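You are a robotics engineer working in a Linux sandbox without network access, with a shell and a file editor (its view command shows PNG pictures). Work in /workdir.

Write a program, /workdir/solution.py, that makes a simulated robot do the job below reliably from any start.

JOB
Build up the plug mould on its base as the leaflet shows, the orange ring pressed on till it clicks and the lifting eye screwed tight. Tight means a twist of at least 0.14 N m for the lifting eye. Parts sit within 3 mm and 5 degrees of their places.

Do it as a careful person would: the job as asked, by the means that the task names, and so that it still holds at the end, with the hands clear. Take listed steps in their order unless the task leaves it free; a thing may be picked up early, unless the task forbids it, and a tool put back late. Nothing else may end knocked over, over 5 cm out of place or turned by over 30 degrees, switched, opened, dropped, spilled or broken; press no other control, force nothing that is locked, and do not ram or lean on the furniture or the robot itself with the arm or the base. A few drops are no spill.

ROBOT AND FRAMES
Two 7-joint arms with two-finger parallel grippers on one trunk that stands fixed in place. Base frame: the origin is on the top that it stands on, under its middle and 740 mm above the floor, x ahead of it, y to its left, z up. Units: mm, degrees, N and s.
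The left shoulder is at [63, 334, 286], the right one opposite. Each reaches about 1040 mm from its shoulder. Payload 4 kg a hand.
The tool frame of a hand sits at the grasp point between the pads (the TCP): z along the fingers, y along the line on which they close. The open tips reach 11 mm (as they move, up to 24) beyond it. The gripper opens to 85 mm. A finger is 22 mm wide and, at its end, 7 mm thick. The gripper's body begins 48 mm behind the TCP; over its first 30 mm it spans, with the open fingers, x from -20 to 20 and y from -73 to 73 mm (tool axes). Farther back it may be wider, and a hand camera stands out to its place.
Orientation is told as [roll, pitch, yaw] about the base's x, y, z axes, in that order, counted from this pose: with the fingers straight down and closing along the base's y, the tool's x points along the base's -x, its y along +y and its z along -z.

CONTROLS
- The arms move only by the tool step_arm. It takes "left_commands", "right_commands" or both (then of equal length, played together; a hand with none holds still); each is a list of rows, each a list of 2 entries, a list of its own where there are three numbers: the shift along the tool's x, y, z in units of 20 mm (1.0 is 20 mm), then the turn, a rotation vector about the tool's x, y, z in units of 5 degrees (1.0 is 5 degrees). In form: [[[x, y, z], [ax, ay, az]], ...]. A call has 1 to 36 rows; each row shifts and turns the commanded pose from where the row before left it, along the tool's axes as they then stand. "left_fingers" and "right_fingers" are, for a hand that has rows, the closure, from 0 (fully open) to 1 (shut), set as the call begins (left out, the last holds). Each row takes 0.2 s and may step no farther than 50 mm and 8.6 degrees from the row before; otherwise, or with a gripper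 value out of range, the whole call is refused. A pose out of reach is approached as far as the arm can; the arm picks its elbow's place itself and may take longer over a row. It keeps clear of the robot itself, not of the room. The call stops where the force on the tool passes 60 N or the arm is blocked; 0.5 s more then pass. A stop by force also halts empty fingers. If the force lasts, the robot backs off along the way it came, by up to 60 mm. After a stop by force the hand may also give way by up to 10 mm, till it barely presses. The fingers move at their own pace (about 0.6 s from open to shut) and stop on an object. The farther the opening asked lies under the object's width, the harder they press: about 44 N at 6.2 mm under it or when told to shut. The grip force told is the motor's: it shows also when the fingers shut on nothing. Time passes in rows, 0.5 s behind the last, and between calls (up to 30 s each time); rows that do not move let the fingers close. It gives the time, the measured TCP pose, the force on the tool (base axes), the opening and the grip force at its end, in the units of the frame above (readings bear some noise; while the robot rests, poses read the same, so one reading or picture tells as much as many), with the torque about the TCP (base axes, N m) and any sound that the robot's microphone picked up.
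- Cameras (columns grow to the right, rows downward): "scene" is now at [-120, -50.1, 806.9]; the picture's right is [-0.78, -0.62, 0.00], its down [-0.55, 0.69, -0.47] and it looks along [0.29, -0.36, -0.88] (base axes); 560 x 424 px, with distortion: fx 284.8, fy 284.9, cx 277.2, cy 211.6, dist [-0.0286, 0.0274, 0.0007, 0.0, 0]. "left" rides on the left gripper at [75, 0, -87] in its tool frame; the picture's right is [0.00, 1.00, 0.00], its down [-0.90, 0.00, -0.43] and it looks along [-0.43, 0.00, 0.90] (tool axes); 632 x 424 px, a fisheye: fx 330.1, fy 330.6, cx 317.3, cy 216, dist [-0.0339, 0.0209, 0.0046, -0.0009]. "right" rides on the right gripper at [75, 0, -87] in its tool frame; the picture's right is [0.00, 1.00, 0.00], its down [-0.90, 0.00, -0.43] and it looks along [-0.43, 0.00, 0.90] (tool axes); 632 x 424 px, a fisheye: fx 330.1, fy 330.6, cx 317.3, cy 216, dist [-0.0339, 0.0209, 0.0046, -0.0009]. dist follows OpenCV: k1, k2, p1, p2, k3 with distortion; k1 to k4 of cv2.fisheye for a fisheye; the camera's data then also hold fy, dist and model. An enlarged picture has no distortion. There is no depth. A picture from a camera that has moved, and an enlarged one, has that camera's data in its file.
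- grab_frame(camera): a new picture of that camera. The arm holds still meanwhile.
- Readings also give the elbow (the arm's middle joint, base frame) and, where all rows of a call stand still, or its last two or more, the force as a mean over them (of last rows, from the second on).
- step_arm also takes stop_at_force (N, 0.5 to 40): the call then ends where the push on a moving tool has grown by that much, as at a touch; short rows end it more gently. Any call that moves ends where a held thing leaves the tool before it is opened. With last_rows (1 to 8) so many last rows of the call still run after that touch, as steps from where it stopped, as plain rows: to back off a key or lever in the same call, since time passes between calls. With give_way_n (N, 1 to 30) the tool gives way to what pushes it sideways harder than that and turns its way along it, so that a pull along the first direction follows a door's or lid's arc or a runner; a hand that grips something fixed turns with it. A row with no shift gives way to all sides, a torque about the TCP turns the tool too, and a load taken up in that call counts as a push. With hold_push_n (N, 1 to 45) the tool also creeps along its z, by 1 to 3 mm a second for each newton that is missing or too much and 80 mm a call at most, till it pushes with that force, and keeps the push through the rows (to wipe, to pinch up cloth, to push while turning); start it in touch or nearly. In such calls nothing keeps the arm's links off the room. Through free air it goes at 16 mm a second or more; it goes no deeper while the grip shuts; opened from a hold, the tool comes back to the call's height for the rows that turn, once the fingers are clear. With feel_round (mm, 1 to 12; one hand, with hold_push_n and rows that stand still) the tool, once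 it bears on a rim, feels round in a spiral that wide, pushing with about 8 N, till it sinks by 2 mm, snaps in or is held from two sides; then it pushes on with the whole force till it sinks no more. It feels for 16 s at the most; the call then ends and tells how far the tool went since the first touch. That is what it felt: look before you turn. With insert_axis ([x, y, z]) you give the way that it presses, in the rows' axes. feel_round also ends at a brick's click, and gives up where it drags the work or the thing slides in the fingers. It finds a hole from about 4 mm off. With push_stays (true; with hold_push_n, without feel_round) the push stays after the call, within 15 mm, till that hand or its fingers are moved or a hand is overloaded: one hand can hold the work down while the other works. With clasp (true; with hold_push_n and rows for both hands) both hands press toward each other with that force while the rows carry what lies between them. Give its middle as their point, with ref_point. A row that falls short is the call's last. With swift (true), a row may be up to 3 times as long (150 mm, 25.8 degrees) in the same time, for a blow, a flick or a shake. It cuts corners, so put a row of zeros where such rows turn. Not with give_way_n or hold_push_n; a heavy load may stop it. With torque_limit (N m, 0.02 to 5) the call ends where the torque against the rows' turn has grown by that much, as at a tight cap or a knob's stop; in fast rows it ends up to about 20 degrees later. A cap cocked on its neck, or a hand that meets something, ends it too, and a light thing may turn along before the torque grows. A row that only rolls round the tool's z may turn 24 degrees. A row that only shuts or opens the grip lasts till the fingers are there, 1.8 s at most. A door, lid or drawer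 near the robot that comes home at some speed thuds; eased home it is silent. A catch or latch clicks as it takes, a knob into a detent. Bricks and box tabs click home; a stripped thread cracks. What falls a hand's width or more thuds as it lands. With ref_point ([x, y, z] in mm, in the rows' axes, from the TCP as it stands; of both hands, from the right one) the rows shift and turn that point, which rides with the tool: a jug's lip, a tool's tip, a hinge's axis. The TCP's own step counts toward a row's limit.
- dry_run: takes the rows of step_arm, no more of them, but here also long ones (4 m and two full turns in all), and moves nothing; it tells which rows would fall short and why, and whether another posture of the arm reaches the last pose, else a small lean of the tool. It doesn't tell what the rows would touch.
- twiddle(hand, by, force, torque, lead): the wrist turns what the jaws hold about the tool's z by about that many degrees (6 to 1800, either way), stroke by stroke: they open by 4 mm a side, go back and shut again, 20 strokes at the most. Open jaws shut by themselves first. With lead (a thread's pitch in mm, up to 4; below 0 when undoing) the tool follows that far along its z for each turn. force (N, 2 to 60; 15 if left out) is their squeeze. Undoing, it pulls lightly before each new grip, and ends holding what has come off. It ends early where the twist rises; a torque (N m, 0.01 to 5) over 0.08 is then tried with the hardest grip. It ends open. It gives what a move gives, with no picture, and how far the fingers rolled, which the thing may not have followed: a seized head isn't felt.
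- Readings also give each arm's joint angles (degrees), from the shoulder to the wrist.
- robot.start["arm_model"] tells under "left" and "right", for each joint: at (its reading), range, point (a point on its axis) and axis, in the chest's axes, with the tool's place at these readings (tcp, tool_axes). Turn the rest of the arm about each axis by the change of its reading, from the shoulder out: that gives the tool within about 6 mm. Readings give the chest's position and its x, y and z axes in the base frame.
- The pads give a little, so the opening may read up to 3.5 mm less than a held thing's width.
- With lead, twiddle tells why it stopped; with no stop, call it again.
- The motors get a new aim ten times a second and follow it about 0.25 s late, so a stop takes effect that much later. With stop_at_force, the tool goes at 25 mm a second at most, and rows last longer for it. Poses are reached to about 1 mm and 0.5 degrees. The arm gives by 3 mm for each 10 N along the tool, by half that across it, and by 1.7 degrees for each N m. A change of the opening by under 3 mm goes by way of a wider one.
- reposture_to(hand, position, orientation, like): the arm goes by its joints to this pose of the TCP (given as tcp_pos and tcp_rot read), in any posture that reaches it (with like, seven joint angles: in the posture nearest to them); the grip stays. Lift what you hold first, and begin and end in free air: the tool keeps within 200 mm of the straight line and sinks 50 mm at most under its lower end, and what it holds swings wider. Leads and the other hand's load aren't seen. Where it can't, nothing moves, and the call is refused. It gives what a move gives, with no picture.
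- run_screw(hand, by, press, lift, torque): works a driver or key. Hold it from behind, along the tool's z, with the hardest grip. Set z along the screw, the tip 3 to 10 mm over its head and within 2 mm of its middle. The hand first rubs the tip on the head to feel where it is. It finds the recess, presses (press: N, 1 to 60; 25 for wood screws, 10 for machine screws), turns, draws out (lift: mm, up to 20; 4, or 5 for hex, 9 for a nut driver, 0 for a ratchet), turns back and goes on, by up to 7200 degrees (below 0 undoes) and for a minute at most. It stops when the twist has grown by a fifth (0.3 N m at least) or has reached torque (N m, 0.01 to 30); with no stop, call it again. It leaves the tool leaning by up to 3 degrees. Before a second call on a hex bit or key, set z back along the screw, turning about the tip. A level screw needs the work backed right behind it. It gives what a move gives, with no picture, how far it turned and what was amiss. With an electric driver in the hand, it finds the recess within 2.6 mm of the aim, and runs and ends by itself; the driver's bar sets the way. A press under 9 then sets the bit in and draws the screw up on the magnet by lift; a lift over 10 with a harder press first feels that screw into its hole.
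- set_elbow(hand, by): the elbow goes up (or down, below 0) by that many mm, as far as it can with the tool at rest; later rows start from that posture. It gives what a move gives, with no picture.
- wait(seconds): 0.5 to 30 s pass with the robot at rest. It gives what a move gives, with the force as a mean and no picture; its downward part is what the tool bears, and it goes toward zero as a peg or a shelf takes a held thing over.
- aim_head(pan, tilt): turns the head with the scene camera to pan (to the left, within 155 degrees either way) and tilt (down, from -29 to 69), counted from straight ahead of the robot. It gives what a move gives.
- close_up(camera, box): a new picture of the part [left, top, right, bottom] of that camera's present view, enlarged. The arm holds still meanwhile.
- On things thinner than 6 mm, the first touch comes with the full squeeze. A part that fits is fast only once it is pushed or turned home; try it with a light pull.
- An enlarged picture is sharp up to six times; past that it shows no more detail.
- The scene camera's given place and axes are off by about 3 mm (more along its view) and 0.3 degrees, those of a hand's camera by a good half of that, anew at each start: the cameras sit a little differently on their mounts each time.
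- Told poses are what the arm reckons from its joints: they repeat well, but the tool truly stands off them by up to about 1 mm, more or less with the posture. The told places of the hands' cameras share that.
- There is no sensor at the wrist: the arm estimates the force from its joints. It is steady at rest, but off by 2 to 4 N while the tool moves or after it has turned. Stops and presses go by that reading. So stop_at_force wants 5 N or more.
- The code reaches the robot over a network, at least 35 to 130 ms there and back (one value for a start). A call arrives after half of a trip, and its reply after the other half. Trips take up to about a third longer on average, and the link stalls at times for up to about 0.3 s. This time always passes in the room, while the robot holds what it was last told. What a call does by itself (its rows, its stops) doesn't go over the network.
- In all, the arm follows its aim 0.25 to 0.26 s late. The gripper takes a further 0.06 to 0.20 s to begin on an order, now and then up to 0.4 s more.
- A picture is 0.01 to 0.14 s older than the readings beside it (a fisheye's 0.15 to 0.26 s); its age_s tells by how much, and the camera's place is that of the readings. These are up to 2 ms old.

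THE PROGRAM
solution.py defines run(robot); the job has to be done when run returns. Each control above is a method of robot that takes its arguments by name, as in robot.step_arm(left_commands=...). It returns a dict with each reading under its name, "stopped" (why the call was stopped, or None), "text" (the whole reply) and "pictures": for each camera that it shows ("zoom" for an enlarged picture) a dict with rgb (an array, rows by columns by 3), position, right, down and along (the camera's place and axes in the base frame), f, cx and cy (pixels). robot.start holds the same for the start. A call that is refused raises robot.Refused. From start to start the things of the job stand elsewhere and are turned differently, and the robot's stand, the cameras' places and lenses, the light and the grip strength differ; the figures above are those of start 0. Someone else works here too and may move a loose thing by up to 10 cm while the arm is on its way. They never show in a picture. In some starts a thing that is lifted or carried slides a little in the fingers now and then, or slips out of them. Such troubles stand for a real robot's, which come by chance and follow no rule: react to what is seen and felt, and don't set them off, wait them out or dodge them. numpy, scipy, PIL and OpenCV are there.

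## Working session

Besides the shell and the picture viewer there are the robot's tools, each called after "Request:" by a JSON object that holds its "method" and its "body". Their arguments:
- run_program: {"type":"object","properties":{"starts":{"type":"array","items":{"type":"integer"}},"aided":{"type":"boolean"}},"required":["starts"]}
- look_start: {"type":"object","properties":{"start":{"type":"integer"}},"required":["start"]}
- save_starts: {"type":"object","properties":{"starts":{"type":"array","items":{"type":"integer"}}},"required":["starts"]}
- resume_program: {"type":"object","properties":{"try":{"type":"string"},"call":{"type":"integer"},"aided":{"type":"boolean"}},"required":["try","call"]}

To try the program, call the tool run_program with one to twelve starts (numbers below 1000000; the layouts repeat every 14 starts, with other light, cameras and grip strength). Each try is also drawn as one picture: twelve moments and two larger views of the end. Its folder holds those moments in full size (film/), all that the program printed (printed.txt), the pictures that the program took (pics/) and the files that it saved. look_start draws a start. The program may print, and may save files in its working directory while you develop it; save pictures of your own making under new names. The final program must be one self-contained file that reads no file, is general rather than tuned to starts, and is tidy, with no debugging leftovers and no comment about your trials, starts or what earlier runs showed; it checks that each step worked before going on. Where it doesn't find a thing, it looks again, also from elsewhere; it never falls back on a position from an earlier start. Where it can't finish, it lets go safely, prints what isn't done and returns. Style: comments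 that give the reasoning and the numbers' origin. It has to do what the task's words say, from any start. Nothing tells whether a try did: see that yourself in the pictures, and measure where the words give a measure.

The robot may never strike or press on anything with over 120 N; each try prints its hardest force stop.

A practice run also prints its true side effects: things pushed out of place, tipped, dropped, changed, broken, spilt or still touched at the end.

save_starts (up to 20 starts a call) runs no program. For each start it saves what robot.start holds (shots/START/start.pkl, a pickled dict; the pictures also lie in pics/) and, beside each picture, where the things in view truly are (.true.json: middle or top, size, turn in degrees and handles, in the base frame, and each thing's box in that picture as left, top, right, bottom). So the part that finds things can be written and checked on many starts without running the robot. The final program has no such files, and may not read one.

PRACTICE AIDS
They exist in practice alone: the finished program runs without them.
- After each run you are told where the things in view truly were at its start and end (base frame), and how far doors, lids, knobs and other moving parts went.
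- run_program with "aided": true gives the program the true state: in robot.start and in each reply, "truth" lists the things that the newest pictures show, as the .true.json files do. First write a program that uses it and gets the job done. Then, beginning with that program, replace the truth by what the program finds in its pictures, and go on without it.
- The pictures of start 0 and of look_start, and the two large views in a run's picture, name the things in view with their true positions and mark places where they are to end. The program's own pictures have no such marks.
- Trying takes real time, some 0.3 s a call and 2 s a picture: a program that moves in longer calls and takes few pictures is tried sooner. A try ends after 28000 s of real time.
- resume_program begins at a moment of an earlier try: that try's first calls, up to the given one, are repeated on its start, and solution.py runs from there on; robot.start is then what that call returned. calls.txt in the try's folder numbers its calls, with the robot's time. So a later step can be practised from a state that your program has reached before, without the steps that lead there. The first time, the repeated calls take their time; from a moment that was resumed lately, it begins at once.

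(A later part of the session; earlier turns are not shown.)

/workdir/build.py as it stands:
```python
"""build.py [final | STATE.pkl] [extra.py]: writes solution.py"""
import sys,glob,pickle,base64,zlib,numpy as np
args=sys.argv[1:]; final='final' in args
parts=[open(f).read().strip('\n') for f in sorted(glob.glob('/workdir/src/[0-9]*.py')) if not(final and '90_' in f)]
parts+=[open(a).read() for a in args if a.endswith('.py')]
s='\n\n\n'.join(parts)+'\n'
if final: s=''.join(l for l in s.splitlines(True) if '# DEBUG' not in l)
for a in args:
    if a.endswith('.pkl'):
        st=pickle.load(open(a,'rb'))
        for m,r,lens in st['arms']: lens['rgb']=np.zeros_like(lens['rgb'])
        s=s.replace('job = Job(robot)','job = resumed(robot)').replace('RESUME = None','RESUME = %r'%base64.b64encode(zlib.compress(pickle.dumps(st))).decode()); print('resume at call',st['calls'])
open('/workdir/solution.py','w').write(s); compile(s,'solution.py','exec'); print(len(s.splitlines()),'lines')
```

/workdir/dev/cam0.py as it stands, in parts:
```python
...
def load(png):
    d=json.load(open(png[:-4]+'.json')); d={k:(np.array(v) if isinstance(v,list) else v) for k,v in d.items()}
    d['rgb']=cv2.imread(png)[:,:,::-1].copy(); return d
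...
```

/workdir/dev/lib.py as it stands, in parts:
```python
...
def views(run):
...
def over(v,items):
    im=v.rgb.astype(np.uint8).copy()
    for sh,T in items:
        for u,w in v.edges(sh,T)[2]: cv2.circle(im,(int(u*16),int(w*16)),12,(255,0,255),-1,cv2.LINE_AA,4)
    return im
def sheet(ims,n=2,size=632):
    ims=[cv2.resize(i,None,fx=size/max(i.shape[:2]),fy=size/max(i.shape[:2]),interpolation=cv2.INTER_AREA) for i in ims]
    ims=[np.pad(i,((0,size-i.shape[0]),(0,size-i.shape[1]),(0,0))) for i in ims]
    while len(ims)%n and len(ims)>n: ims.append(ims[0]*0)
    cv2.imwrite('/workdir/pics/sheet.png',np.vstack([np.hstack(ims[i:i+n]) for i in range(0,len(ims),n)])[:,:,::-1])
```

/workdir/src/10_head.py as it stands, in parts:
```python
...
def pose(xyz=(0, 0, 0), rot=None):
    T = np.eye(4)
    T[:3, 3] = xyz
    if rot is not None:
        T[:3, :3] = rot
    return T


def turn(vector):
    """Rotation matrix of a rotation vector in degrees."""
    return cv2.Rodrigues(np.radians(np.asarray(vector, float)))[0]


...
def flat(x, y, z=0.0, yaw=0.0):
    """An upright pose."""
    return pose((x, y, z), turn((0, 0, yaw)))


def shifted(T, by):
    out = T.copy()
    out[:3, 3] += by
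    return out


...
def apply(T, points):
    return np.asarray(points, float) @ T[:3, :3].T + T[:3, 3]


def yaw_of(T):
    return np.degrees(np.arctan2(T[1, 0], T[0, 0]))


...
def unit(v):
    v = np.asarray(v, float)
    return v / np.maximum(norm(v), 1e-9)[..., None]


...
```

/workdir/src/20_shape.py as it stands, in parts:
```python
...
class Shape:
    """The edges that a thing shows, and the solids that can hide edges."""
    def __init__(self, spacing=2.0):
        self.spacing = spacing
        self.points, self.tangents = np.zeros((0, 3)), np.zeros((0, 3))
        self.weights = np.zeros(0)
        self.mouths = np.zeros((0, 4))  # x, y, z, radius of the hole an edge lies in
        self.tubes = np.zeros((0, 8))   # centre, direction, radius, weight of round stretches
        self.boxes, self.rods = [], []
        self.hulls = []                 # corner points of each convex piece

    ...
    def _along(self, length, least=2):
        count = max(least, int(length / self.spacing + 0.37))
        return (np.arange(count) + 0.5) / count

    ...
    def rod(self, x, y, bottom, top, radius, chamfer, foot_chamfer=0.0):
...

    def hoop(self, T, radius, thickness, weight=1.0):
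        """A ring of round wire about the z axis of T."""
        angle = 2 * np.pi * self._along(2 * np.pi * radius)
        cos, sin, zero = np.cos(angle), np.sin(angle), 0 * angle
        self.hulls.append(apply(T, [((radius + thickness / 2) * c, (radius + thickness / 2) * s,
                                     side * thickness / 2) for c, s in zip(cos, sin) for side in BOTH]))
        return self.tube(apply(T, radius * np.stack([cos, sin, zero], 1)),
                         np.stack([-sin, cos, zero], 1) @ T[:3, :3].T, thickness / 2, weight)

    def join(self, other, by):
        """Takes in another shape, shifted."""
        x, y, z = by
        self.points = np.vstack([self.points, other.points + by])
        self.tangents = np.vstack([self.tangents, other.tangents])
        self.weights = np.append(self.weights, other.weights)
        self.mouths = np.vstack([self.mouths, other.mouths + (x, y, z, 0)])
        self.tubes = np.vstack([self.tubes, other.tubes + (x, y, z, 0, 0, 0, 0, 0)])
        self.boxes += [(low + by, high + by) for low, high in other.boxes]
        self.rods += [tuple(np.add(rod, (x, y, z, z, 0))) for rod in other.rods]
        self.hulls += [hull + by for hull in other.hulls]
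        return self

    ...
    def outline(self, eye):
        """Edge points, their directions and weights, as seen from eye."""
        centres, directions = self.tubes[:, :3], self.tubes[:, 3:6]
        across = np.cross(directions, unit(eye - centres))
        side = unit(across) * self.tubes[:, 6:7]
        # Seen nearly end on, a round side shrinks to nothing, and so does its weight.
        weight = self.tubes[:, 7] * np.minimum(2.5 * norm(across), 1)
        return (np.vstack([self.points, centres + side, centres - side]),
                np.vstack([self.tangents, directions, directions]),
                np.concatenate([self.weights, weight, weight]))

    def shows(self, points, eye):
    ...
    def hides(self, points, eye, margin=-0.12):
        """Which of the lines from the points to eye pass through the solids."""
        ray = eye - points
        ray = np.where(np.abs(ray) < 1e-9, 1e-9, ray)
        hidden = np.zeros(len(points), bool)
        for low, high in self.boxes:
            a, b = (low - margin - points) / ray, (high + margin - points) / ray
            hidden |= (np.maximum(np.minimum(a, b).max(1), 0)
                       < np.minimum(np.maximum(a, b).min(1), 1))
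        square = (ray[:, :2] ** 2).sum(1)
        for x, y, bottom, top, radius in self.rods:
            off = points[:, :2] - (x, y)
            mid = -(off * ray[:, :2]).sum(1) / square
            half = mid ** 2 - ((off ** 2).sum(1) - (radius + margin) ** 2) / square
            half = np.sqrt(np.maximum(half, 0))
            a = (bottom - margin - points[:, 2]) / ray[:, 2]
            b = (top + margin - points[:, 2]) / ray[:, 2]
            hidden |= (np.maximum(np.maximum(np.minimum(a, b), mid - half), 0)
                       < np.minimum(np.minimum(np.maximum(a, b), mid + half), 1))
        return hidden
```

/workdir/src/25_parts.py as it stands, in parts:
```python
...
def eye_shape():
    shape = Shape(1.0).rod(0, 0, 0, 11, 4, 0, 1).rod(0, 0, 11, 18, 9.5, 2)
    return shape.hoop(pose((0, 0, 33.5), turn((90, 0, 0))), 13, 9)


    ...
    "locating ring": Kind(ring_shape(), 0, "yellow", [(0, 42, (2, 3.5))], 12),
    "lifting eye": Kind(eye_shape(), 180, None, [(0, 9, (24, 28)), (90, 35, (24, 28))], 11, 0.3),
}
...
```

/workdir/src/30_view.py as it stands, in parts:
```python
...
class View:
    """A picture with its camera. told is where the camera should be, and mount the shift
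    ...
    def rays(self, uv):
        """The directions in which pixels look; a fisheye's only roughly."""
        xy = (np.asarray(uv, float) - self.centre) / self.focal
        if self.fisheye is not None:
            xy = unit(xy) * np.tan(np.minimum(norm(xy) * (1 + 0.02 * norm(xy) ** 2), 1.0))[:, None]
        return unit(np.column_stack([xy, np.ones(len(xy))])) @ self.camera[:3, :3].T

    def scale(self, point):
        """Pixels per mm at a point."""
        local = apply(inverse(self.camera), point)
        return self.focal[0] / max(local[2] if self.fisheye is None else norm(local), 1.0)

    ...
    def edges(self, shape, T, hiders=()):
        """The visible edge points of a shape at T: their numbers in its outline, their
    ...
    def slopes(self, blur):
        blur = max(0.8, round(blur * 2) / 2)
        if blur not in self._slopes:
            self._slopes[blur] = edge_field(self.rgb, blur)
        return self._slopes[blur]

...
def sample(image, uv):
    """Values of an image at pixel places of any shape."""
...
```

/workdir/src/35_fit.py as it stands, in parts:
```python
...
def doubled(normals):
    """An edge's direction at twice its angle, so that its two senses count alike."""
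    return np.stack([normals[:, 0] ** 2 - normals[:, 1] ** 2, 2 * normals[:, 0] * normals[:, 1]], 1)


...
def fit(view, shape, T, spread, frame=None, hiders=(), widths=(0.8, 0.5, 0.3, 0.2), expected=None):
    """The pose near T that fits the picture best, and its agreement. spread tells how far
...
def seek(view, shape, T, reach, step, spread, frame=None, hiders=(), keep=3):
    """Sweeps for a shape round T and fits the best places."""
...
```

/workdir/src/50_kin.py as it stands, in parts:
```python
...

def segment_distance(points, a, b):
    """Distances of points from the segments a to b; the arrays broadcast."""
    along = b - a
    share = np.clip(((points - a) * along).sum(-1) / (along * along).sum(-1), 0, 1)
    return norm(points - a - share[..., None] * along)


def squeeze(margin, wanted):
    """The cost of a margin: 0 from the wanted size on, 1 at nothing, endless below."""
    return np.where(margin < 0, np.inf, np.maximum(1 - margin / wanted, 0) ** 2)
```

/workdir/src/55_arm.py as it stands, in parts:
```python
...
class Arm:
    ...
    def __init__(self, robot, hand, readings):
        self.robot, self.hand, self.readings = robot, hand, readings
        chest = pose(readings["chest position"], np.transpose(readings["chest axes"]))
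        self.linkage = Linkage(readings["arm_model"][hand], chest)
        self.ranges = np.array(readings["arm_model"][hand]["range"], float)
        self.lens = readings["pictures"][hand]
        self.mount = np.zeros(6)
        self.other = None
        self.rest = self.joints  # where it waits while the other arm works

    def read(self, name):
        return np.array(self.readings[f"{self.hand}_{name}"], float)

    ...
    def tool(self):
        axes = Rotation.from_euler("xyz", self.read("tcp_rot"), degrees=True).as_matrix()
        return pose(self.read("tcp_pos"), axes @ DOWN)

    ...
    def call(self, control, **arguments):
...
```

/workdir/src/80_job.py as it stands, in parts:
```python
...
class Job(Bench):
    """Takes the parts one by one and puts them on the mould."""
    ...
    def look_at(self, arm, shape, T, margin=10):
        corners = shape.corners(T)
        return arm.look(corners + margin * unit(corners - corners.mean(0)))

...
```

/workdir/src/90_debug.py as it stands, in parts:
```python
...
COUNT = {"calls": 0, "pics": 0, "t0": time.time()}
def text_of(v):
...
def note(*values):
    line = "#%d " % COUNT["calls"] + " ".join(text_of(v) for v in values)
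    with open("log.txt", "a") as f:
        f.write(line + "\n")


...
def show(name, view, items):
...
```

View /workdir/pics/sheet.png

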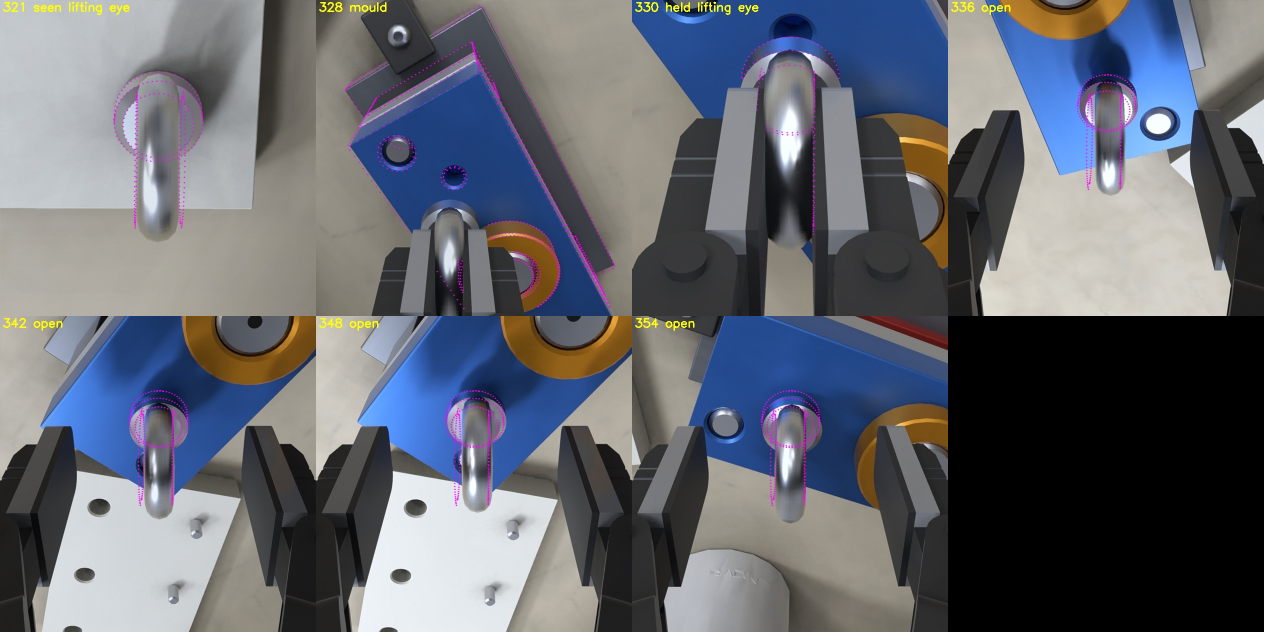

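```bash
cd /workdir && cut -c1-170 runs/017_start3/moves.txt | sed -n '16,45p'
```

```text
#331 57s t=586.0 step_arm left [[274.00 -305.70 148.50] [-0.80 -1.00 -120.20] [-1.30 0.50 -1.00] [78.80 59.70 27.40 40.40 -24.90 83.80 -121.00] 8.00]
#332 72s t=589.2 step_arm left [[273.40 -305.00 139.70] [-0.90 -0.70 -120.20] [-1.90 -0.90 5.70] [79.00 60.10 27.30 41.20 -24.80 82.90 -120.90] 8.00]
#333 93s t=592.1 step_arm left [[274.00 -304.60 139.60] [0.90 -1.50 149.60] [-1.40 1.80 3.80] [73.60 59.40 10.20 40.00 -10.50 81.80 -36.20] 8.00]
#334 122s t=596.6 step_arm left [[273.90 -304.60 139.10] [1.30 0.20 73.40] [0.30 -3.10 2.60] [69.60 59.60 -3.90 39.70 2.20 81.20 34.70] 8.00]
#335 127s t=598.0 step_arm left [[274.20 -304.20 139.10] [1.30 0.60 73.40] [2.40 -1.80 1.40] [69.30 59.30 -4.00 40.50 2.10 80.60 34.80] 50.00]
#336 129s t=598.0 close_up left [[274.20 -304.20 139.10] [1.30 0.60 73.40] [2.40 -1.80 1.40] [69.30 59.30 -4.00 40.50 2.10 80.60 34.80] 50.00]
#337 133s t=601.8 step_arm left [[273.80 -304.60 139.50] [-1.40 -0.40 -106.30] [0.60 -0.90 2.00] [85.80 64.60 54.80 41.50 -48.80 89.50 -126.70] 50.00]
#338 140s t=603.4 step_arm left [[274.10 -305.00 138.70] [-1.30 -0.40 -106.60] [-0.30 1.20 1.80] [85.70 64.70 54.60 41.40 -48.60 89.30 -126.50] 8.00]
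#339 168s t=607.1 step_arm left [[274.50 -305.50 138.20] [0.40 -0.90 163.20] [1.80 -2.80 5.70] [82.20 61.70 38.80 41.30 -34.60 84.80 -40.80] 8.00]
#340 186s t=608.9 step_arm left [[273.50 -305.60 138.20] [0.80 -0.80 127.50] [-0.10 -1.90 1.40] [80.20 61.00 31.60 40.60 -28.40 84.00 -7.50] 8.00]
#341 192s t=610.2 step_arm left [[273.50 -305.60 138.00] [0.80 -0.80 127.50] [-0.10 -1.30 0.70] [80.20 61.00 31.60 40.50 -28.30 84.00 -7.60] 49.60]
#342 194s t=610.2 close_up left [[273.50 -305.60 138.00] [0.80 -0.80 127.50] [-0.10 -1.30 0.70] [80.20 61.00 31.60 40.50 -28.30 84.00 -7.60] 49.60]
#343 198s t=614.0 step_arm left [[273.20 -305.50 138.10] [-0.60 0.80 -52.20] [0.90 2.30 1.10] [90.00 73.90 87.50 41.30 -77.90 101.30 -175.80] 49.60]
#344 210s t=615.6 step_arm left [[273.20 -306.00 138.00] [-1.00 0.60 -52.30] [1.60 -1.00 0.10] [90.10 73.70 87.20 41.90 -78.00 100.90 -175.30] 8.00]
#345 235s t=618.5 step_arm left [[272.50 -306.30 138.00] [-0.90 -0.80 -142.60] [-1.10 0.90 3.80] [89.20 70.70 77.00 41.10 -68.40 97.20 -86.60] 8.00]
#346 258s t=621.4 step_arm left [[273.20 -305.00 137.60] [0.70 -0.80 127.70] [-1.20 3.60 4.00] [87.80 67.10 64.30 41.70 -56.80 92.20 1.30] 8.00]
#347 265s t=623.4 step_arm left [[273.30 -304.90 137.40] [0.60 -0.50 127.70] [0.80 -0.70 1.10] [88.00 67.00 64.30 42.00 -56.60 91.90 1.40] 49.60]
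#348 267s t=623.4 close_up left [[273.30 -304.90 137.40] [0.60 -0.50 127.70] [0.80 -0.70 1.10] [88.00 67.00 64.30 42.00 -56.60 91.90 1.40] 49.60]
#349 271s t=627.4 step_arm left [[273.30 -306.00 135.00] [-0.80 0.80 -52.50] [2.20 -1.00 1.00] [90.00 73.50 85.60 41.70 -76.40 100.20 -175.40] 49.60]
#350 280s t=628.8 step_arm left [[273.40 -306.30 136.20] [-0.70 0.80 -52.50] [2.70 -1.80 1.10] [90.00 73.40 85.50 41.50 -76.20 100.30 -175.50] 8.00]
#351 292s t=630.2 step_arm left [[273.40 -306.30 136.10] [-0.70 0.70 -69.90] [2.20 -0.60 2.10] [89.80 72.80 83.40 41.10 -74.10 99.50 -158.50] 8.00]
#352 315s t=633.3 step_arm left [[273.90 -306.00 135.90] [-0.50 -0.40 -160.00] [0.60 -0.50 3.90] [89.00 69.50 72.30 41.40 -63.70 94.90 -69.90] 8.00]
#353 320s t=634.7 step_arm left [[273.40 -305.60 134.40] [-0.60 -0.70 -159.70] [-0.10 -2.30 0.20] [88.90 69.60 72.20 41.40 -63.80 95.00 -70.10] 49.60]
#354 322s t=634.7 close_up left [[273.40 -305.60 134.40] [-0.60 -0.70 -159.70] [-0.10 -2.30 0.20] [88.90 69.60 72.20 41.40 -63.80 95.00 -70.10] 49.60]
#355 326s t=638.6 step_arm left [[272.70 -305.60 134.30] [-0.30 0.90 -52.10] [2.80 2.30 1.20] [90.20 77.30 97.40 41.50 -87.30 105.20 -175.50] 49.60]
#356 333s t=640.0 step_arm left [[272.80 -305.60 134.40] [-0.30 0.90 -52.10] [3.00 2.70 1.70] [90.20 77.30 97.40 41.50 -87.20 105.20 -175.50] 31.60]
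```

```bash
cd /workdir && cat dev/lib.py && python3 - <<'E'
import pickle,cv2,numpy as np
L=pickle.load(open('runs/008_start9/log.pkl','rb'))
print([l[0] for l in L])
ims=[np.array(l[1]['rgb'])[:,:,::-1] for l in L if 'eye' in l[0] or 'hold' in l[0]]
ims=[cv2.resize(i,(420,420)) for i in ims][:6]
while len(ims)%3: ims.append(ims[0]*0)
cv2.imwrite('pics/sheet.png',np.vstack([np.hstack(ims[i:i+3]) for i in range(0,len(ims),3)]))
E
```

```text
import sys,glob,pickle,os
os.environ['OMP_NUM_THREADS']='1'
exec(open('/workdir/solution.py').read())
def views(run):
    run=sorted(glob.glob('/workdir/runs/%s*'%run))[-1]; out={}
    with open(run+'/views.pkl','rb') as f:
        while True:
            try: n,name,st,Ts=pickle.load(f)
            except EOFError: break
            v=View.__new__(View); v.__dict__.update(st); v.rgb=cv2.imdecode(st['rgb'],1).astype(np.float32); hs=[]
            for d,T in st['hiders']:
                sh=Shape(); sh.__dict__.update(d); hs.append((sh,T))
            v.hiders=hs; v.tool=hs[0][1] if hs else None; out[n,name]=(v,Ts)
    return out
def over(v,items):
    im=v.rgb.astype(np.uint8).copy()
    for sh,T in items:
        for u,w in v.edges(sh,T)[2]: cv2.circle(im,(int(u*16),int(w*16)),12,(255,0,255),-1,cv2.LINE_AA,4)
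    return im
def sheet(ims,n=2,size=632):
    ims=[cv2.resize(i,None,fx=size/max(i.shape[:2]),fy=size/max(i.shape[:2]),interpolation=cv2.INTER_AREA) for i in ims]
    ims=[np.pad(i,((0,size-i.shape[0]),(0,size-i.shape[1]),(0,0))) for i in ims]
    while len(ims)%n and len(ims)>n: ims.append(ims[0]*0)
    cv2.imwrite('/workdir/pics/sheet.png',np.vstack([np.hstack(ims[i:i+n]) for i in range(0,len(ims),n)])[:,:,::-1])
['base', 'base', 'base', 'base', 'base', 'base', 'base', 'base', 'cavity plate', 'cavity plate', 'cavity plate', 'core plate', 'core plate', 'core plate', 'ejector plate', 'ejector plate', 'ejector plate', 'spacer block', 'spacer block', 'core insert', 'core insert', 'locating ring', 'locating ring', 'guide pillar', 'guide pillar', 'return spring', 'return spring', 'sprue bush', 'sprue bush', 'lifting eye', 'lifting eye', 'holder']
```

View /workdir/pics/sheet.png

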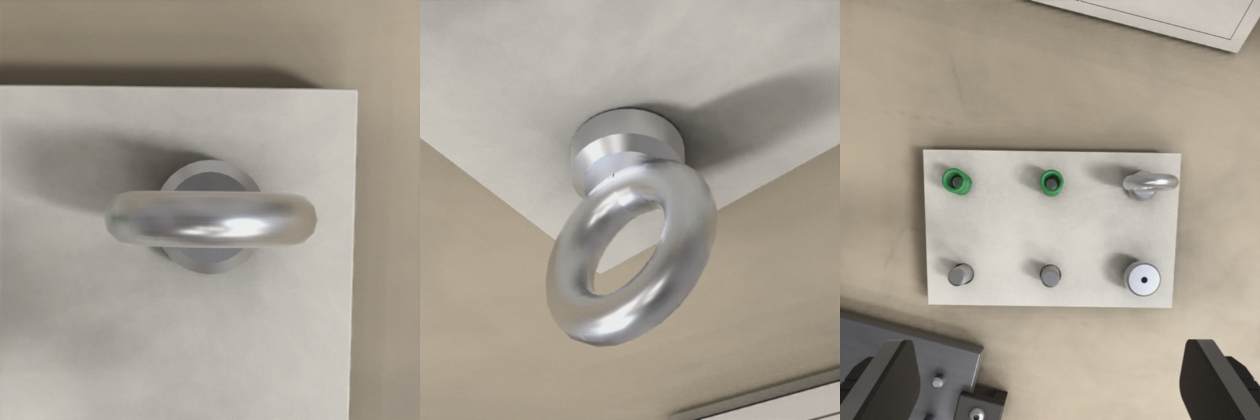

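```bash
cd /workdir && python3 - <<'E'
import json,glob
for f in sorted(glob.glob('shots/*/pics/*scene*.true.json'))[:14]+sorted(glob.glob('shots/*/*.true.json'))[:3]:
    d=json.load(open(f)); L=d if isinstance(d,list) else d.get('things',d)
    for t in L:
        if 'eye' in t.get('name',''): print(f[:12],{k:v for k,v in t.items() if k!='box'}); break
    else: continue
    break
E
cat > dev/f_eye.py <<'E'
exec(open('/workdir/dev/lib.py').read())
from scipy.optimize import minimize
L=[l for l in pickle.load(open('runs/008_start9/log.pkl','rb')) if l[0]=='lifting eye']
vs=[]
for l in L:
    p=l[1]; cam=pose(p['position'],np.transpose([p['right'],p['down'],p['along']])); vs.append(View(p,cam))
def mk(q):
    R,r,zc,rc,zt,ch=q
    s=Shape(0.7).rod(0,0,11,zt,rc,ch)
    return s.hoop(pose((0,0,zc),turn((90,0,0))),R,2*r)
q0=np.array([13,4,33.5,9.5,18,2.])
Ts=[]
v=vs[0]; ray=v.rays([v.size/2])[0]; c=v.camera[:3,3]+ray*(30-v.camera[2,3])/ray[2]
best=max((seek(v,mk(q0),flat(c[0],c[1],7,a),(8,8,0,0,0,10),(1,1,1,1,1,3),(5,5,1,.2,.2,9)) for a in range(0,180,20)),key=lambda f:f[1]); print(text_of(best[0]),best[1])
Ts=[best[0],seek(vs[1],mk(q0),best[0],(4,4,2,0,0,3),(1,1,1,1,1,3),(2,2,2,.2,.2,2))[0]]
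def cost(x,blur):
    s=mk(x[:6]); tot=0
    for i,v in enumerate(vs):
        T=shifted(Ts[i],(x[6+2*i],x[7+2*i],0)); T=T@flat(0,0,7-T[2,3],x[10+i])
        _,_,uv,n,w=v.edges(s,T); sl=sample(v.slopes(blur*v.scale(T[:3,3]))[0],uv); tot+=(sl*doubled(n)).sum(1)@w/w.sum()
    return -tot
x=np.r_[q0,np.zeros(6)]
for blur in (.6,.35,.2):
    x=minimize(cost,x,args=(blur,),method='Powell',bounds=[(a-2,a+2) for a in x],options=dict(xtol=.02,ftol=1e-4)).x; print(x.round(2),cost(x,blur))
sheet([over(v,[(mk(x[:6]),(lambda T:T@flat(0,0,7-T[2,3],x[10+i]))(shifted(Ts[i],(x[6+2*i],x[7+2*i],0))))]) for i,v in enumerate(vs)])
E
python3 dev/f_eye.py
```

```text
shots/0/pics {'name': 'lifting eye', 'centre': [81.0, -124.0, 33.0], 'size': [35.0, 19.0, 51.0], 'yaw': 99.0, 'tilt': 0, 'foot_top_z': [7.0, 58.0]}
<265.5 -350.8 5.8 yaw 148.9 tilt 0.0> 0.6039561428739664
[12.81  3.83 31.52  9.29 16.23  0.2  -0.44  0.16 -0.08  1.84 -0.36  1.36] -0.7845485299146193
[12.88  3.67 31.47  9.32 15.93 -0.23 -0.77  0.09 -0.55  1.85 -1.07  1.63] -1.002930930289222
[ 1.286e+01  3.660e+00  3.151e+01  9.360e+00  1.595e+01 -2.000e-01
 -6.000e-01  1.000e-02 -4.800e-01  1.950e+00 -9.700e-01  1.220e+00] -0.8722410457468688
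```

View /workdir/pics/sheet.png

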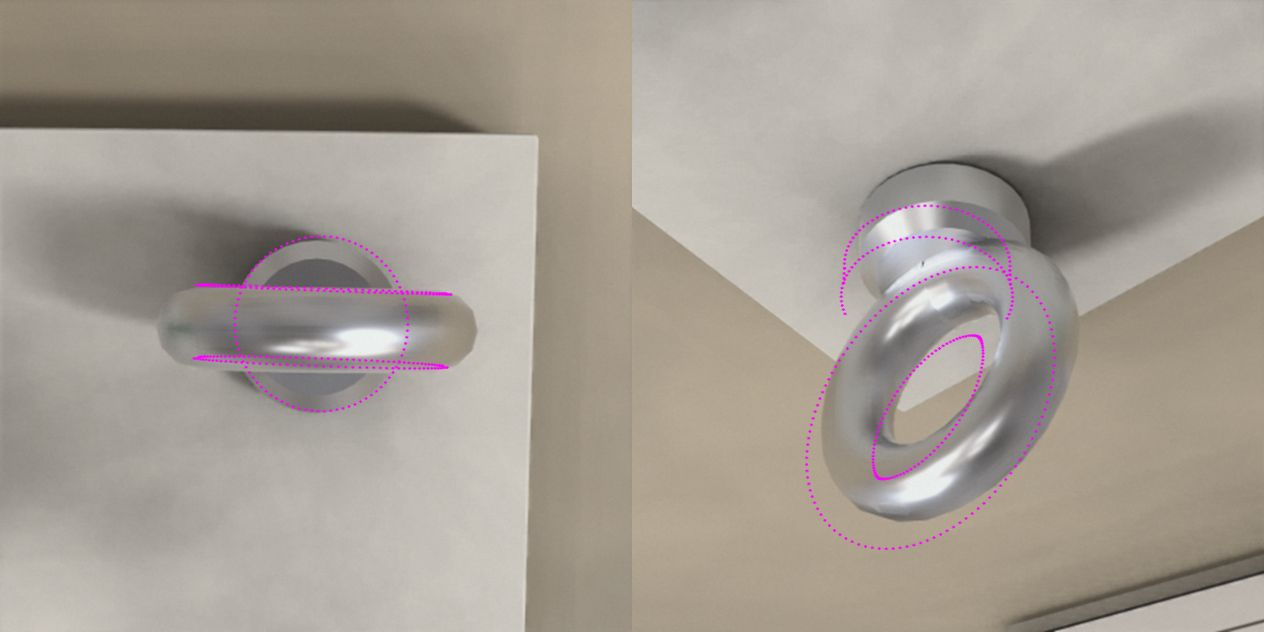

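```bash
cd /workdir && python3 - <<'E'
p='src/20_shape.py'; s=open(p).read()
a=s.index('    def hoop('); b=s.index('    def join(')
s=s[:a]+'''    def hoop(self, T, radius, thickness):
        """A ring of round wire about the z axis of T, kept as a mesh with its normals."""
        a, b = np.meshgrid(2 * np.pi * self._along(2 * np.pi * radius),
                           2 * np.pi * self._along(np.pi * thickness, 14), indexing="ij")
        centres = apply(T, radius * np.stack([np.cos(a), np.sin(a), 0 * a], 2))
        normals = np.stack([np.cos(b) * np.cos(a), np.cos(b) * np.sin(a), np.sin(b)], 2) @ T[:3, :3].T
        self.meshes.append(np.dstack([centres + thickness / 2 * normals, normals]))
        self.hulls.append(self.meshes[-1][::3, ::2, :3].reshape(-1, 3))
        self.balls = np.vstack([self.balls, [(*centre, thickness / 2) for centre in centres[::2, 0]]])
        return self

'''+s[b:]
s=s.replace('''        self.boxes, self.rods = [], []
''','''        self.meshes = []
        self.boxes, self.rods, self.balls = [], [], np.zeros((0, 4))
''')
s=s.replace('''        self.boxes += [(low + by''','''        self.meshes += [mesh + (x, y, z, 0, 0, 0) for mesh in other.meshes]
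        self.balls = np.vstack([self.balls, other.balls + (x, y, z, 0)])
        self.boxes += [(low + by''')
s=s.replace('''        return (np.vstack([self.points, centres + side, centres - side]),
                np.vstack([self.tangents, directions, directions]),
                np.concatenate([self.weights, weight, weight]))
''','''        edges = [(self.points, self.tangents, self.weights),
                 (centres + side, directions, weight), (centres - side, directions, weight)]
        for mesh, axis in itertools.product(self.meshes, (0, 1)):  # where it turns from the eye
            facing = ((eye - mesh[..., :3]) * mesh[..., 3:]).sum(2)
            at = facing * np.roll(facing, 1, axis) < 0
            share = facing[at] / (facing - np.roll(facing, 1, axis))[at]
            rim = mesh[at] + share[:, None] * (np.roll(mesh, 1, axis) - mesh)[at]
            edges.append((rim[:, :3], unit(np.cross(rim[:, 3:], eye - rim[:, :3])), np.ones(len(rim))))
        return tuple(map(np.concatenate, zip(*edges)))
''')
s=s.replace('''                       < np.minimum(np.minimum(np.maximum(a, b), mid + half), 1))
        return hidden''','''                       < np.minimum(np.minimum(np.maximum(a, b), mid + half), 1))
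        if len(self.balls):
            misses = segment_distance(self.balls[:, None, :3], points, eye)
            hidden |= (misses < self.balls[:, 3:] + margin).any(0)
        return hidden''')
open(p,'w').write(s)
p='src/50_kin.py'; s=open(p).read()
a=s.index('def segment_distance'); b=s.index('def squeeze')
seg=s[a:b]; s=s[:a]+s[b:]; open(p,'w').write(s)
p='src/10_head.py'; s=open(p).read().rstrip('\n')+'\n\n\n'+seg.rstrip('\n')+'\n'; open(p,'w').write(s)
p='src/25_parts.py'; s=open(p).read()
s=s.replace("turn((90, 0, 0))), 13, 9)","turn((90, 0, 0))), 13.5, 8)").replace("[(0, 9, (24, 28)), (90, 35, (24, 28))], 11, 0.3)","[(0, 8, (24, 28)), (90, 35, (24, 28))], 11, 0.2)")
open(p,'w').write(s)
E
sed -i 's/sh=Shape(); sh.__dict__.update(d)/sh=Shape(); sh.__dict__.update(d)/' dev/lib.py
python3 build.py
cat > dev/f_eye.py <<'E'
exec(open('/workdir/dev/lib.py').read())
from scipy.optimize import minimize
L=[l for l in pickle.load(open('runs/008_start9/log.pkl','rb')) if l[0]=='lifting eye']
vs=[]
for l in L:
    p=l[1]; cam=pose(p['position'],np.transpose([p['right'],p['down'],p['along']])); vs.append(View(p,cam))
def mk(q):
    zt,ch,zb=q
    s=Shape(0.7).rod(0,0,zb,zt,9.5,ch)
    return s.hoop(pose((0,0,33.5),turn((90,0,0))),13.5,8)
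q0=np.array([18,2.,11])
v=vs[0]; T0=flat(265.5,-350.8,7,148.9)
Ts=[seek(v,mk(q0),T0,(7,7,0,0,0,6),(1,1,1,1,1,2),(5,5,2,.2,.2,4))[0] for v in vs]
V=views('017')
for k,(v,T) in V.items():
    if k[1]!='mould':
        vs.append(v); f=seek(v,mk(q0),T[0],(3,3,4,0,0,3),(1,1,1,1,1,3),(2,2,3,.5,.5,3)); Ts.append(f[0]); print(k,text_of(T[0]),text_of(f[0]),f[1])
for zt in (17,17.5,18,18.5,19):
  print(zt,[[round(np.mean([fit(v,mk((zt,ch,zb)),T,(2,2,3,.5,.5,3),widths=(.5,.3,.2))[1] for v,T in zip(vs,Ts)]),3) for ch in (1.5,2,2.5)] for zb in (11,12)])
sheet([over(v,[(mk(q0),T)]) for T,v in zip(Ts,vs)],4,316)
E
python3 dev/f_eye.py
```

```text
1689 lines
(321, 'seen lifting eye') <128.7 -109.2 7.4 yaw 113.7 tilt 0.6> <128.5 -109.3 7.5 yaw 114.9 tilt 0.1> 0.7121601278123747
(330, 'held lifting eye') <273.7 -304.9 99.0 yaw -120.3 tilt 1.6> <272.3 -307.4 93.1 yaw -120.0 tilt 2.3> 0.7994721295146328
(336, 'open') <272.8 -304.7 86.4 yaw 73.4 tilt 2.7> <272.8 -302.2 80.5 yaw 74.0 tilt 2.0> 0.8046411885733182
(342, 'open') <272.7 -305.7 85.3 yaw 127.5 tilt 1.7> <272.5 -305.0 87.0 yaw 127.1 tilt 0.7> 0.7316405208335727
(348, 'open') <272.8 -305.2 84.7 yaw 127.7 tilt 1.6> <271.3 -304.5 80.5 yaw 128.4 tilt 1.0> 0.7113767690732897
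(354, 'open') <272.9 -305.2 81.7 yaw -159.8 tilt 0.4> <270.7 -306.7 80.5 yaw -160.1 tilt 0.5> 0.7282046091940363
17 [[np.float64(0.654), np.float64(0.687), np.float64(0.648)], [np.float64(0.634), np.float64(0.683), np.float64(0.653)]]
17.5 [[np.float64(0.665), np.float64(0.704), np.float64(0.66)], [np.float64(0.636), np.float64(0.683), np.float64(0.654)]]
18 [[np.float64(0.672), np.float64(0.715), np.float64(0.67)], [np.float64(0.656), np.float64(0.685), np.float64(0.649)]]
18.5 [[np.float64(0.685), np.float64(0.726), np.float64(0.678)], [np.float64(0.668), np.float64(0.711), np.float64(0.645)]]
19 [[np.float64(0.693), np.float64(0.73), np.float64(0.678)], [np.float64(0.676), np.float64(0.723), np.float64(0.666)]]
```

View /workdir/pics/sheet.png

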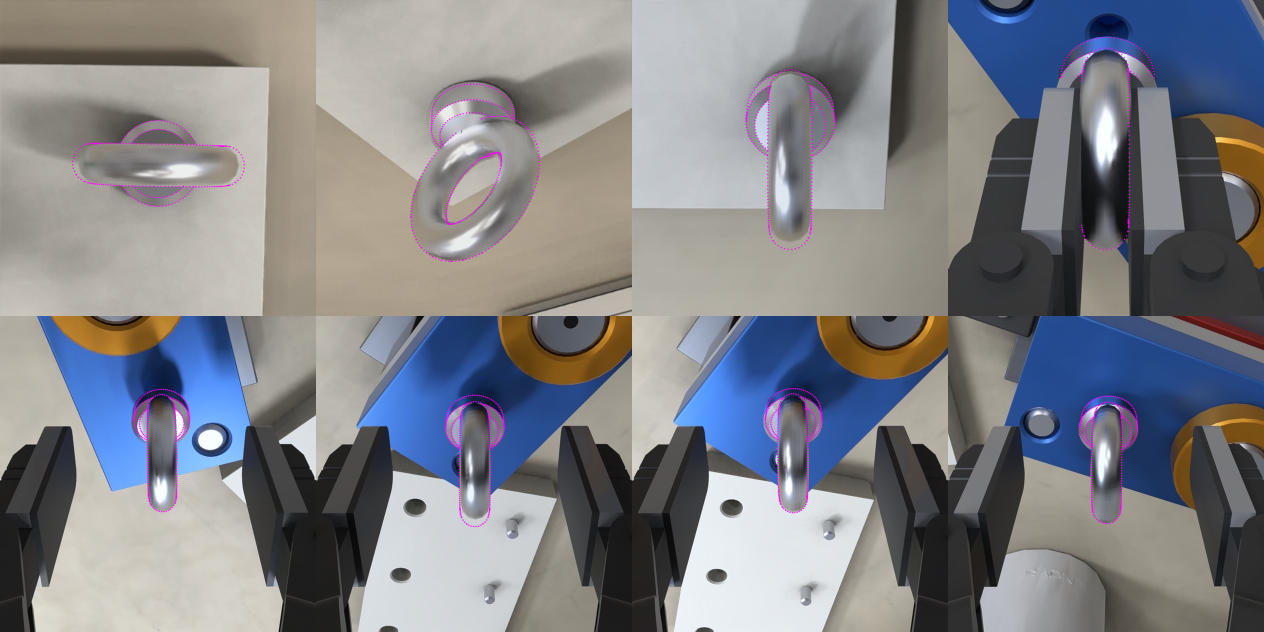

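```bash
cd /workdir && cat > dev/f_eye.py <<'E'
exec(open('/workdir/dev/lib.py').read())
L=[l for l in pickle.load(open('runs/008_start9/log.pkl','rb')) if l[0]=='lifting eye']
vs=[]
for l in L:
    p=l[1]; cam=pose(p['position'],np.transpose([p['right'],p['down'],p['along']])); vs.append(View(p,cam))
def mk(R,zc,zt=18.5,ch=2):
    s=Shape(1).rod(0,0,11,zt,9.5,ch)
    return s.hoop(pose((0,0,zc),turn((90,0,0))),R,8)
T0=flat(265.5,-350.8,7,148.9)
Ts=[seek(v,mk(13,33),T0,(7,7,0,0,0,6),(1,1,1,1,1,2),(5,5,2,.2,.2,4))[0] for v in vs]
V=views('017')
for k,(v,T) in V.items():
    if k[1]!='mould':
        T=T[0] if k[0]<331 else flat(*T[0][:2,3],85,yaw_of(T[0]))
        vs.append(v); f=seek(v,mk(13,33),T,(3,3,0,0,0,3),(1,1,1,1,1,3),(2,2,.5,.5,.5,3)); Ts.append(f[0])
res=[]
for R in (12,12.5,13):
  for zc in (32,32.5,33,33.5,34):
    fs=[fit(v,mk(R,zc),T,(2,2,2,.3,.3,3),widths=(.6,.4,.3,.2)) for v,T in zip(vs,Ts)]
    res.append((np.mean([f[1] for f in fs]),R,zc,fs)); print(R,zc,'%.3f'%res[-1][0],text_of([f[0][2,3] for f in fs]))
_,R,zc,fs=max(res,key=lambda r:r[0])
for zt in (17.5,18,18.5,19,19.5): print(zt,text_of([np.mean([fit(v,mk(R,zc,zt,ch),f[0],(2,2,2,.3,.3,3),widths=(.4,.3,.2))[1] for v,f in zip(vs,fs)])*10 for ch in (1.5,2,2.5)]))
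sheet([over(v,[(mk(R,zc),f[0])]) for f,v in zip(fs,vs)],4,316)
E
python3 dev/f_eye.py
```

```text
12 32 0.808 [5.37 8.65 7.73 98.29 86.28 86.91 86.04 85.83]
12 32.5 0.829 [5.43 7.51 8.12 97.17 86.29 87.61 86.50 85.47]
12 33 0.829 [5.31 6.35 8.46 96.27 86.44 87.43 86.54 85.28]
12 33.5 0.820 [5.03 4.99 8.34 98.43 86.44 86.69 85.99 85.30]
12 34 0.818 [4.98 3.61 7.78 97.60 85.94 86.07 85.38 84.73]
12.5 32 0.808 [3.83 7.18 8.35 96.48 86.18 87.48 86.69 85.24]
12.5 32.5 0.829 [3.58 5.66 8.17 95.80 86.50 86.92 86.10 85.54]
12.5 33 0.835 [3.31 4.59 7.44 97.91 85.97 86.27 85.51 84.94]
12.5 33.5 0.839 [3.06 3.46 6.80 97.17 85.47 85.66 84.94 84.30]
12.5 34 0.833 [2.79 2.12 6.32 95.93 84.96 85.11 84.45 83.76]
13 32 0.777 [2.17 5.59 7.57 98.05 86.37 86.77 85.93 85.40]
13 32.5 0.788 [2.17 4.35 7.00 97.39 85.70 86.08 85.31 84.67]
13 33 0.797 [2.19 3.10 6.45 96.27 84.98 85.36 84.69 84.00]
13 33.5 0.785 [2.18 1.41 5.92 95.32 84.26 85.99 85.09 84.14]
13 34 0.775 [2.40 0.21 6.70 94.44 83.17 86.21 85.24 84.58]
17.5 [7.62 7.94 7.23]
18 [7.69 8.29 7.65]
18.5 [7.59 8.39 7.78]
19 [7.43 8.32 7.88]
19.5 [7.40 8.17 7.86]
```

View /workdir/pics/sheet.png

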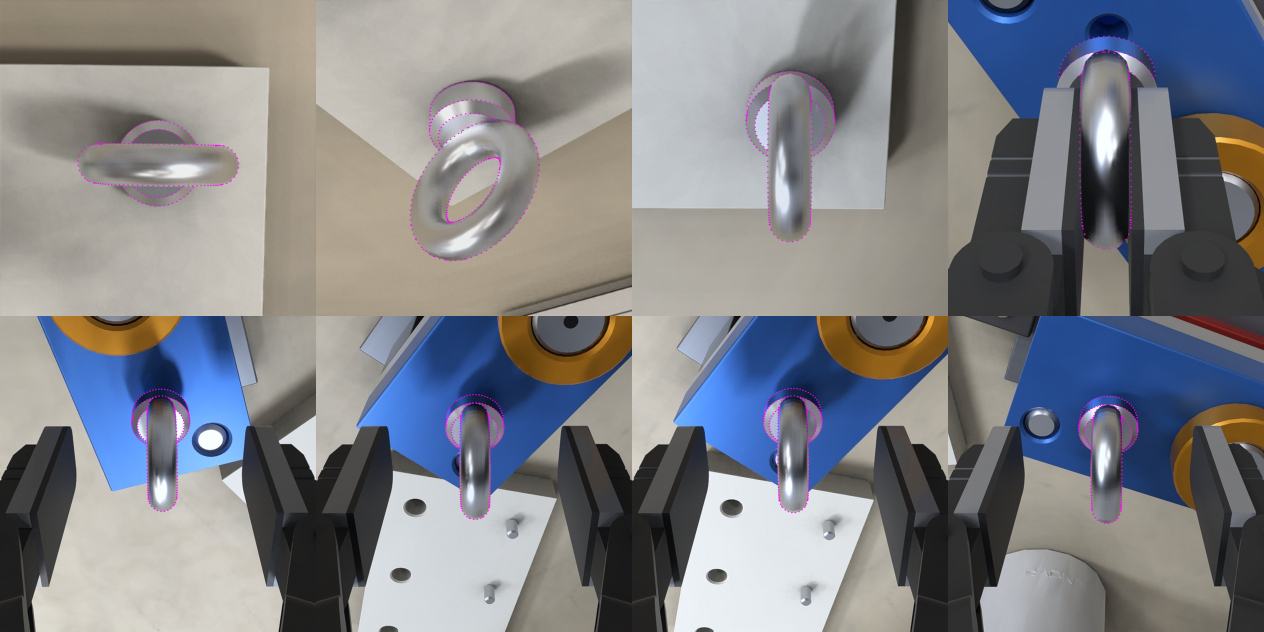

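```bash
cd /workdir && python3 - <<'E'
p='src/25_parts.py'; s=open(p).read()
s=s.replace("rod(0, 0, 11, 18, 9.5, 2)","rod(0, 0, 11, 18.5, 9.5, 2)").replace("13.5, 8)","12.5, 8)").replace("(90, 35, (24, 28))], 11, 0.2)","(90, 33, (24, 28))], 11, 0.15)")
open(p,'w').write(s)
E
cat > dev/x_eye2.py <<'E'
def run(robot):
    job = Job(robot); COUNT["calls"] = 332
    arm = job.arms[0]; part = job.parts[0]
    where = flat(273.4, -305, 86, 0)
    def state(tag):
        note(tag, arm.tool[:3, 3], yaw_of(arm.tool), arm.read("contact_force"), arm.read("torque"), arm.gap, arm.joints)
    def look():
        view = job.look_at(arm, part.shape, where, 20)
        T, sc = max((seek(view, part.shape, where @ flat(0, 0, 0, a), (2, 2, 0, 0, 0, 15), (1, 1, 1, 1, 1, 3), (1, 1, 2, .3, .3, 15)) for a in range(0, 180, 30)), key=lambda f: f[1])
        note("eye", T, sc); show("eye", view, [(part.shape, T)])
    state("start")
    for by in (60, 180):
        arm.call("twiddle", hand="left", by=by, lead=1.25, torque=0.2)
        state("twiddled %d" % by); look()
E
python3 build.py runs/015_start3/state13.pkl dev/x_eye2.py
```

```text
resume at call 315
1706 lines
```

Request:
{"method": "resume_program", "body": {"try": "runs/017_start3", "call": 332}}

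```text
start 3: the program ran to its end; ended at 606 s after 4 calls; force stops 0; side effects: none; picture: runs/018_start3/film.png
truly, at the start (base frame, mm): ejector plate middle [421.0, -574.0, 32.0], turned 101.0 degrees; core plate middle [320.0, -594.0, 9.0], turned 97.0 degrees; cavity plate middle [136.0, -568.0, 11.0], turned 124.0 degrees; return spring middle [179.0, -219.0, 29.0], turned 115.0 degrees; spacer block middle [369.0, -255.0, 17.0], turned 100.0 degrees; core insert middle [300.0, -172.0, 11.0], turned 90.0 degrees; guide pillar middle [233.0, -194.0, 21.0], turned 115.0 degrees; return spring middle [154.0, -165.0, 29.0], turned 115.0 degrees; spacer block middle [373.0, -196.0, 17.0], turned 76.0 degrees; core insert middle [323.0, -106.0, 11.0], turned 86.0 degrees; guide pillar middle [208.0, -140.0, 21.0], turned 115.0 degrees; sprue bush middle [183.0, -85.0, 21.0], turned 115.0 degrees; locating ring middle [429.0, -115.0, 6.0], turned -66.0 degrees; lifting eye middle [129.0, -110.0, 33.0], turned 115.0 degrees; filter bowl middle [252.0, -790.0, 88.0], turned 90.0 degrees; baffle nut middle [252.0, -790.0, 87.0], turned 90.0 degrees
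truly, at the end (base frame, mm): ejector plate middle [272.0, -352.0, 48.0], turned 90.0 degrees; core plate middle [272.0, -352.0, 59.0], turned 90.0 degrees; cavity plate middle [272.0, -351.0, 79.0], turned 90.0 degrees; spacer block middle [272.0, -286.0, 33.0], turned 90.0 degrees; guide pillar middle [258.0, -417.0, 72.0], turned 56.0 degrees; spacer block middle [272.0, -418.0, 33.0], turned 90.0 degrees; guide pillar middle [258.0, -285.0, 72.0], turned 78.0 degrees; sprue bush middle [273.0, -351.0, 85.0], turned 12.0 degrees; locating ring middle [273.0, -351.0, 97.0], turned 22.0 degrees; lifting eye middle [273.0, -305.0, 111.0], turned -1.0 degrees; pin holder middle [181.0, -152.0, 14.0], turned 115.0 degrees; filter bowl middle [252.0, -790.0, 88.0], turned 90.0 degrees; baffle nut middle [252.0, -790.0, 87.0], turned 90.0 degrees; clogged element middle [322.0, -950.0, 21.0], turned -90.0 degrees; leaflet middle [-111.0, -443.0, 133.0], turned 92.0 degrees; spares tray middle [322.0, -950.0, 6.0], turned 90.0 degrees
truly, parts that move: brown kit box left back ear turns from 90 (shut) to 0 (open) degrees: 0 at the start, 0 to 0 on the way, 0 at the end
```

```bash
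cd /workdir && cat runs/018_start3/log.txt | cut -c1-400; cut -c1-40 runs/018_start3/moves.txt
```

```text
#332 start [273.60 -305.10 139.80] 59.80 [-1.90 -0.90 5.70] [0.54 -0.23 0.06] 8.00 [79.00 60.10 27.30 41.20 -24.80 82.90 -120.90]
#333   ! twiddle left fingers rolled: 60.0 | strokes: 1
#333 twiddled 60 [274.60 -303.70 135.80] -0.20 [-0.20 -0.10 2.60] [0.08 -0.07 -0.03] 14.00 [73.80 59.40 11.10 40.80 -11.30 81.00 -66.00]
#334 eye <272.0 -304.6 86.0 yaw -0.3 tilt 0.2> 0.85
#335   ! twiddle left fingers rolled: 180.0 | strokes: 2
#335 twiddled 180 [272.30 -305.40 135.70] 179.80 [3.70 1.40 0.80] [-0.28 0.33 0.34] 14.00 [63.70 61.70 -24.50 39.40 19.90 82.20 101.40]
#336 eye <273.7 -305.3 85.3 yaw -0.7 tilt 0.3> 0.85
#333 98s t=595.4 twiddle left [[274.60 -
#334 100s t=595.4 close_up left [[274.60
#335 168s t=606.1 twiddle left [[272.30 
#336 170s t=606.1 close_up left [[272.30
```

```bash
cd /workdir && sed -i 's/for by in (60, 180):/for by in (540,):/; s/COUNT\["calls"\] = 332/COUNT["calls"] = 336/' dev/x_eye2.py && python3 build.py runs/015_start3/state13.pkl dev/x_eye2.py; tail -5 runs/018_start3/calls.txt
```

```text
resume at call 315
1706 lines
332 589.2 s step_arm
333 595.4 s twiddle
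334 595.5 s close_up
335 606.1 s twiddle
336 606.2 s close_up
```

Request:
{"method": "resume_program", "body": {"try": "runs/018_start3", "call": 336}}

```text
start 3: the program ran to its end; ended at 658 s after 2 calls; force stops 0; side effects: none; picture: runs/019_start3/film.png
truly, at the start (base frame, mm): ejector plate middle [421.0, -574.0, 32.0], turned 101.0 degrees; core plate middle [320.0, -594.0, 9.0], turned 97.0 degrees; cavity plate middle [136.0, -568.0, 11.0], turned 124.0 degrees; return spring middle [179.0, -219.0, 29.0], turned 115.0 degrees; spacer block middle [369.0, -255.0, 17.0], turned 100.0 degrees; core insert middle [300.0, -172.0, 11.0], turned 90.0 degrees; guide pillar middle [233.0, -194.0, 21.0], turned 115.0 degrees; return spring middle [154.0, -165.0, 29.0], turned 115.0 degrees; spacer block middle [373.0, -196.0, 17.0], turned 76.0 degrees; core insert middle [323.0, -106.0, 11.0], turned 86.0 degrees; guide pillar middle [208.0, -140.0, 21.0], turned 115.0 degrees; sprue bush middle [183.0, -85.0, 21.0], turned 115.0 degrees; locating ring middle [429.0, -115.0, 6.0], turned -66.0 degrees; lifting eye middle [129.0, -110.0, 33.0], turned 115.0 degrees; filter bowl middle [252.0, -790.0, 88.0], turned 90.0 degrees; baffle nut middle [252.0, -790.0, 87.0], turned 90.0 degrees
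truly, at the end (base frame, mm): ejector plate middle [272.0, -352.0, 48.0], turned 90.0 degrees; core plate middle [272.0, -352.0, 59.0], turned 90.0 degrees; cavity plate middle [272.0, -352.0, 79.0], turned 89.0 degrees; spacer block middle [272.0, -286.0, 33.0], turned 90.0 degrees; spacer block middle [272.0, -418.0, 33.0], turned 90.0 degrees; guide pillar middle [259.0, -286.0, 72.0], turned 78.0 degrees; sprue bush middle [272.0, -352.0, 85.0], turned 11.0 degrees; locating ring middle [272.0, -352.0, 97.0], turned 21.0 degrees; lifting eye middle [273.0, -306.0, 111.0], turned 0.0 degrees; pin holder middle [181.0, -152.0, 14.0], turned 115.0 degrees; filter bowl middle [252.0, -790.0, 88.0], turned 90.0 degrees; baffle nut middle [252.0, -790.0, 87.0], turned 90.0 degrees; new element middle [252.0, -790.0, 61.0], turned -90.0 degrees; clogged element middle [322.0, -950.0, 21.0], turned -90.0 degrees; leaflet middle [-111.0, -443.0, 133.0], turned 92.0 degrees; spares tray middle [322.0, -950.0, 6.0], turned 90.0 degrees
```

```bash
cd /workdir && cat runs/019_start3/log.txt | cut -c1-400; cut -c1-40 runs/019_start3/moves.txt
```

```text
#336 start [272.10 -305.60 135.80] 179.80 [3.80 1.40 0.70] [-0.30 0.34 0.34] 14.00 [63.70 61.70 -24.50 39.40 19.90 82.20 101.40]
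#337   ! twiddle left fingers rolled: 540.0 | strokes: 4
#337 twiddled 540 [273.60 -305.70 136.10] 179.80 [4.30 1.20 0.70] [-0.27 0.48 0.35] 14.00 [62.50 61.20 -26.40 41.20 21.10 80.50 100.80]
#338 eye <273.8 -305.9 85.3 yaw -0.1 tilt 0.2> 0.88
#337 519s t=658.1 twiddle left [[273.60 
#338 522s t=658.1 close_up left [[273.60
```

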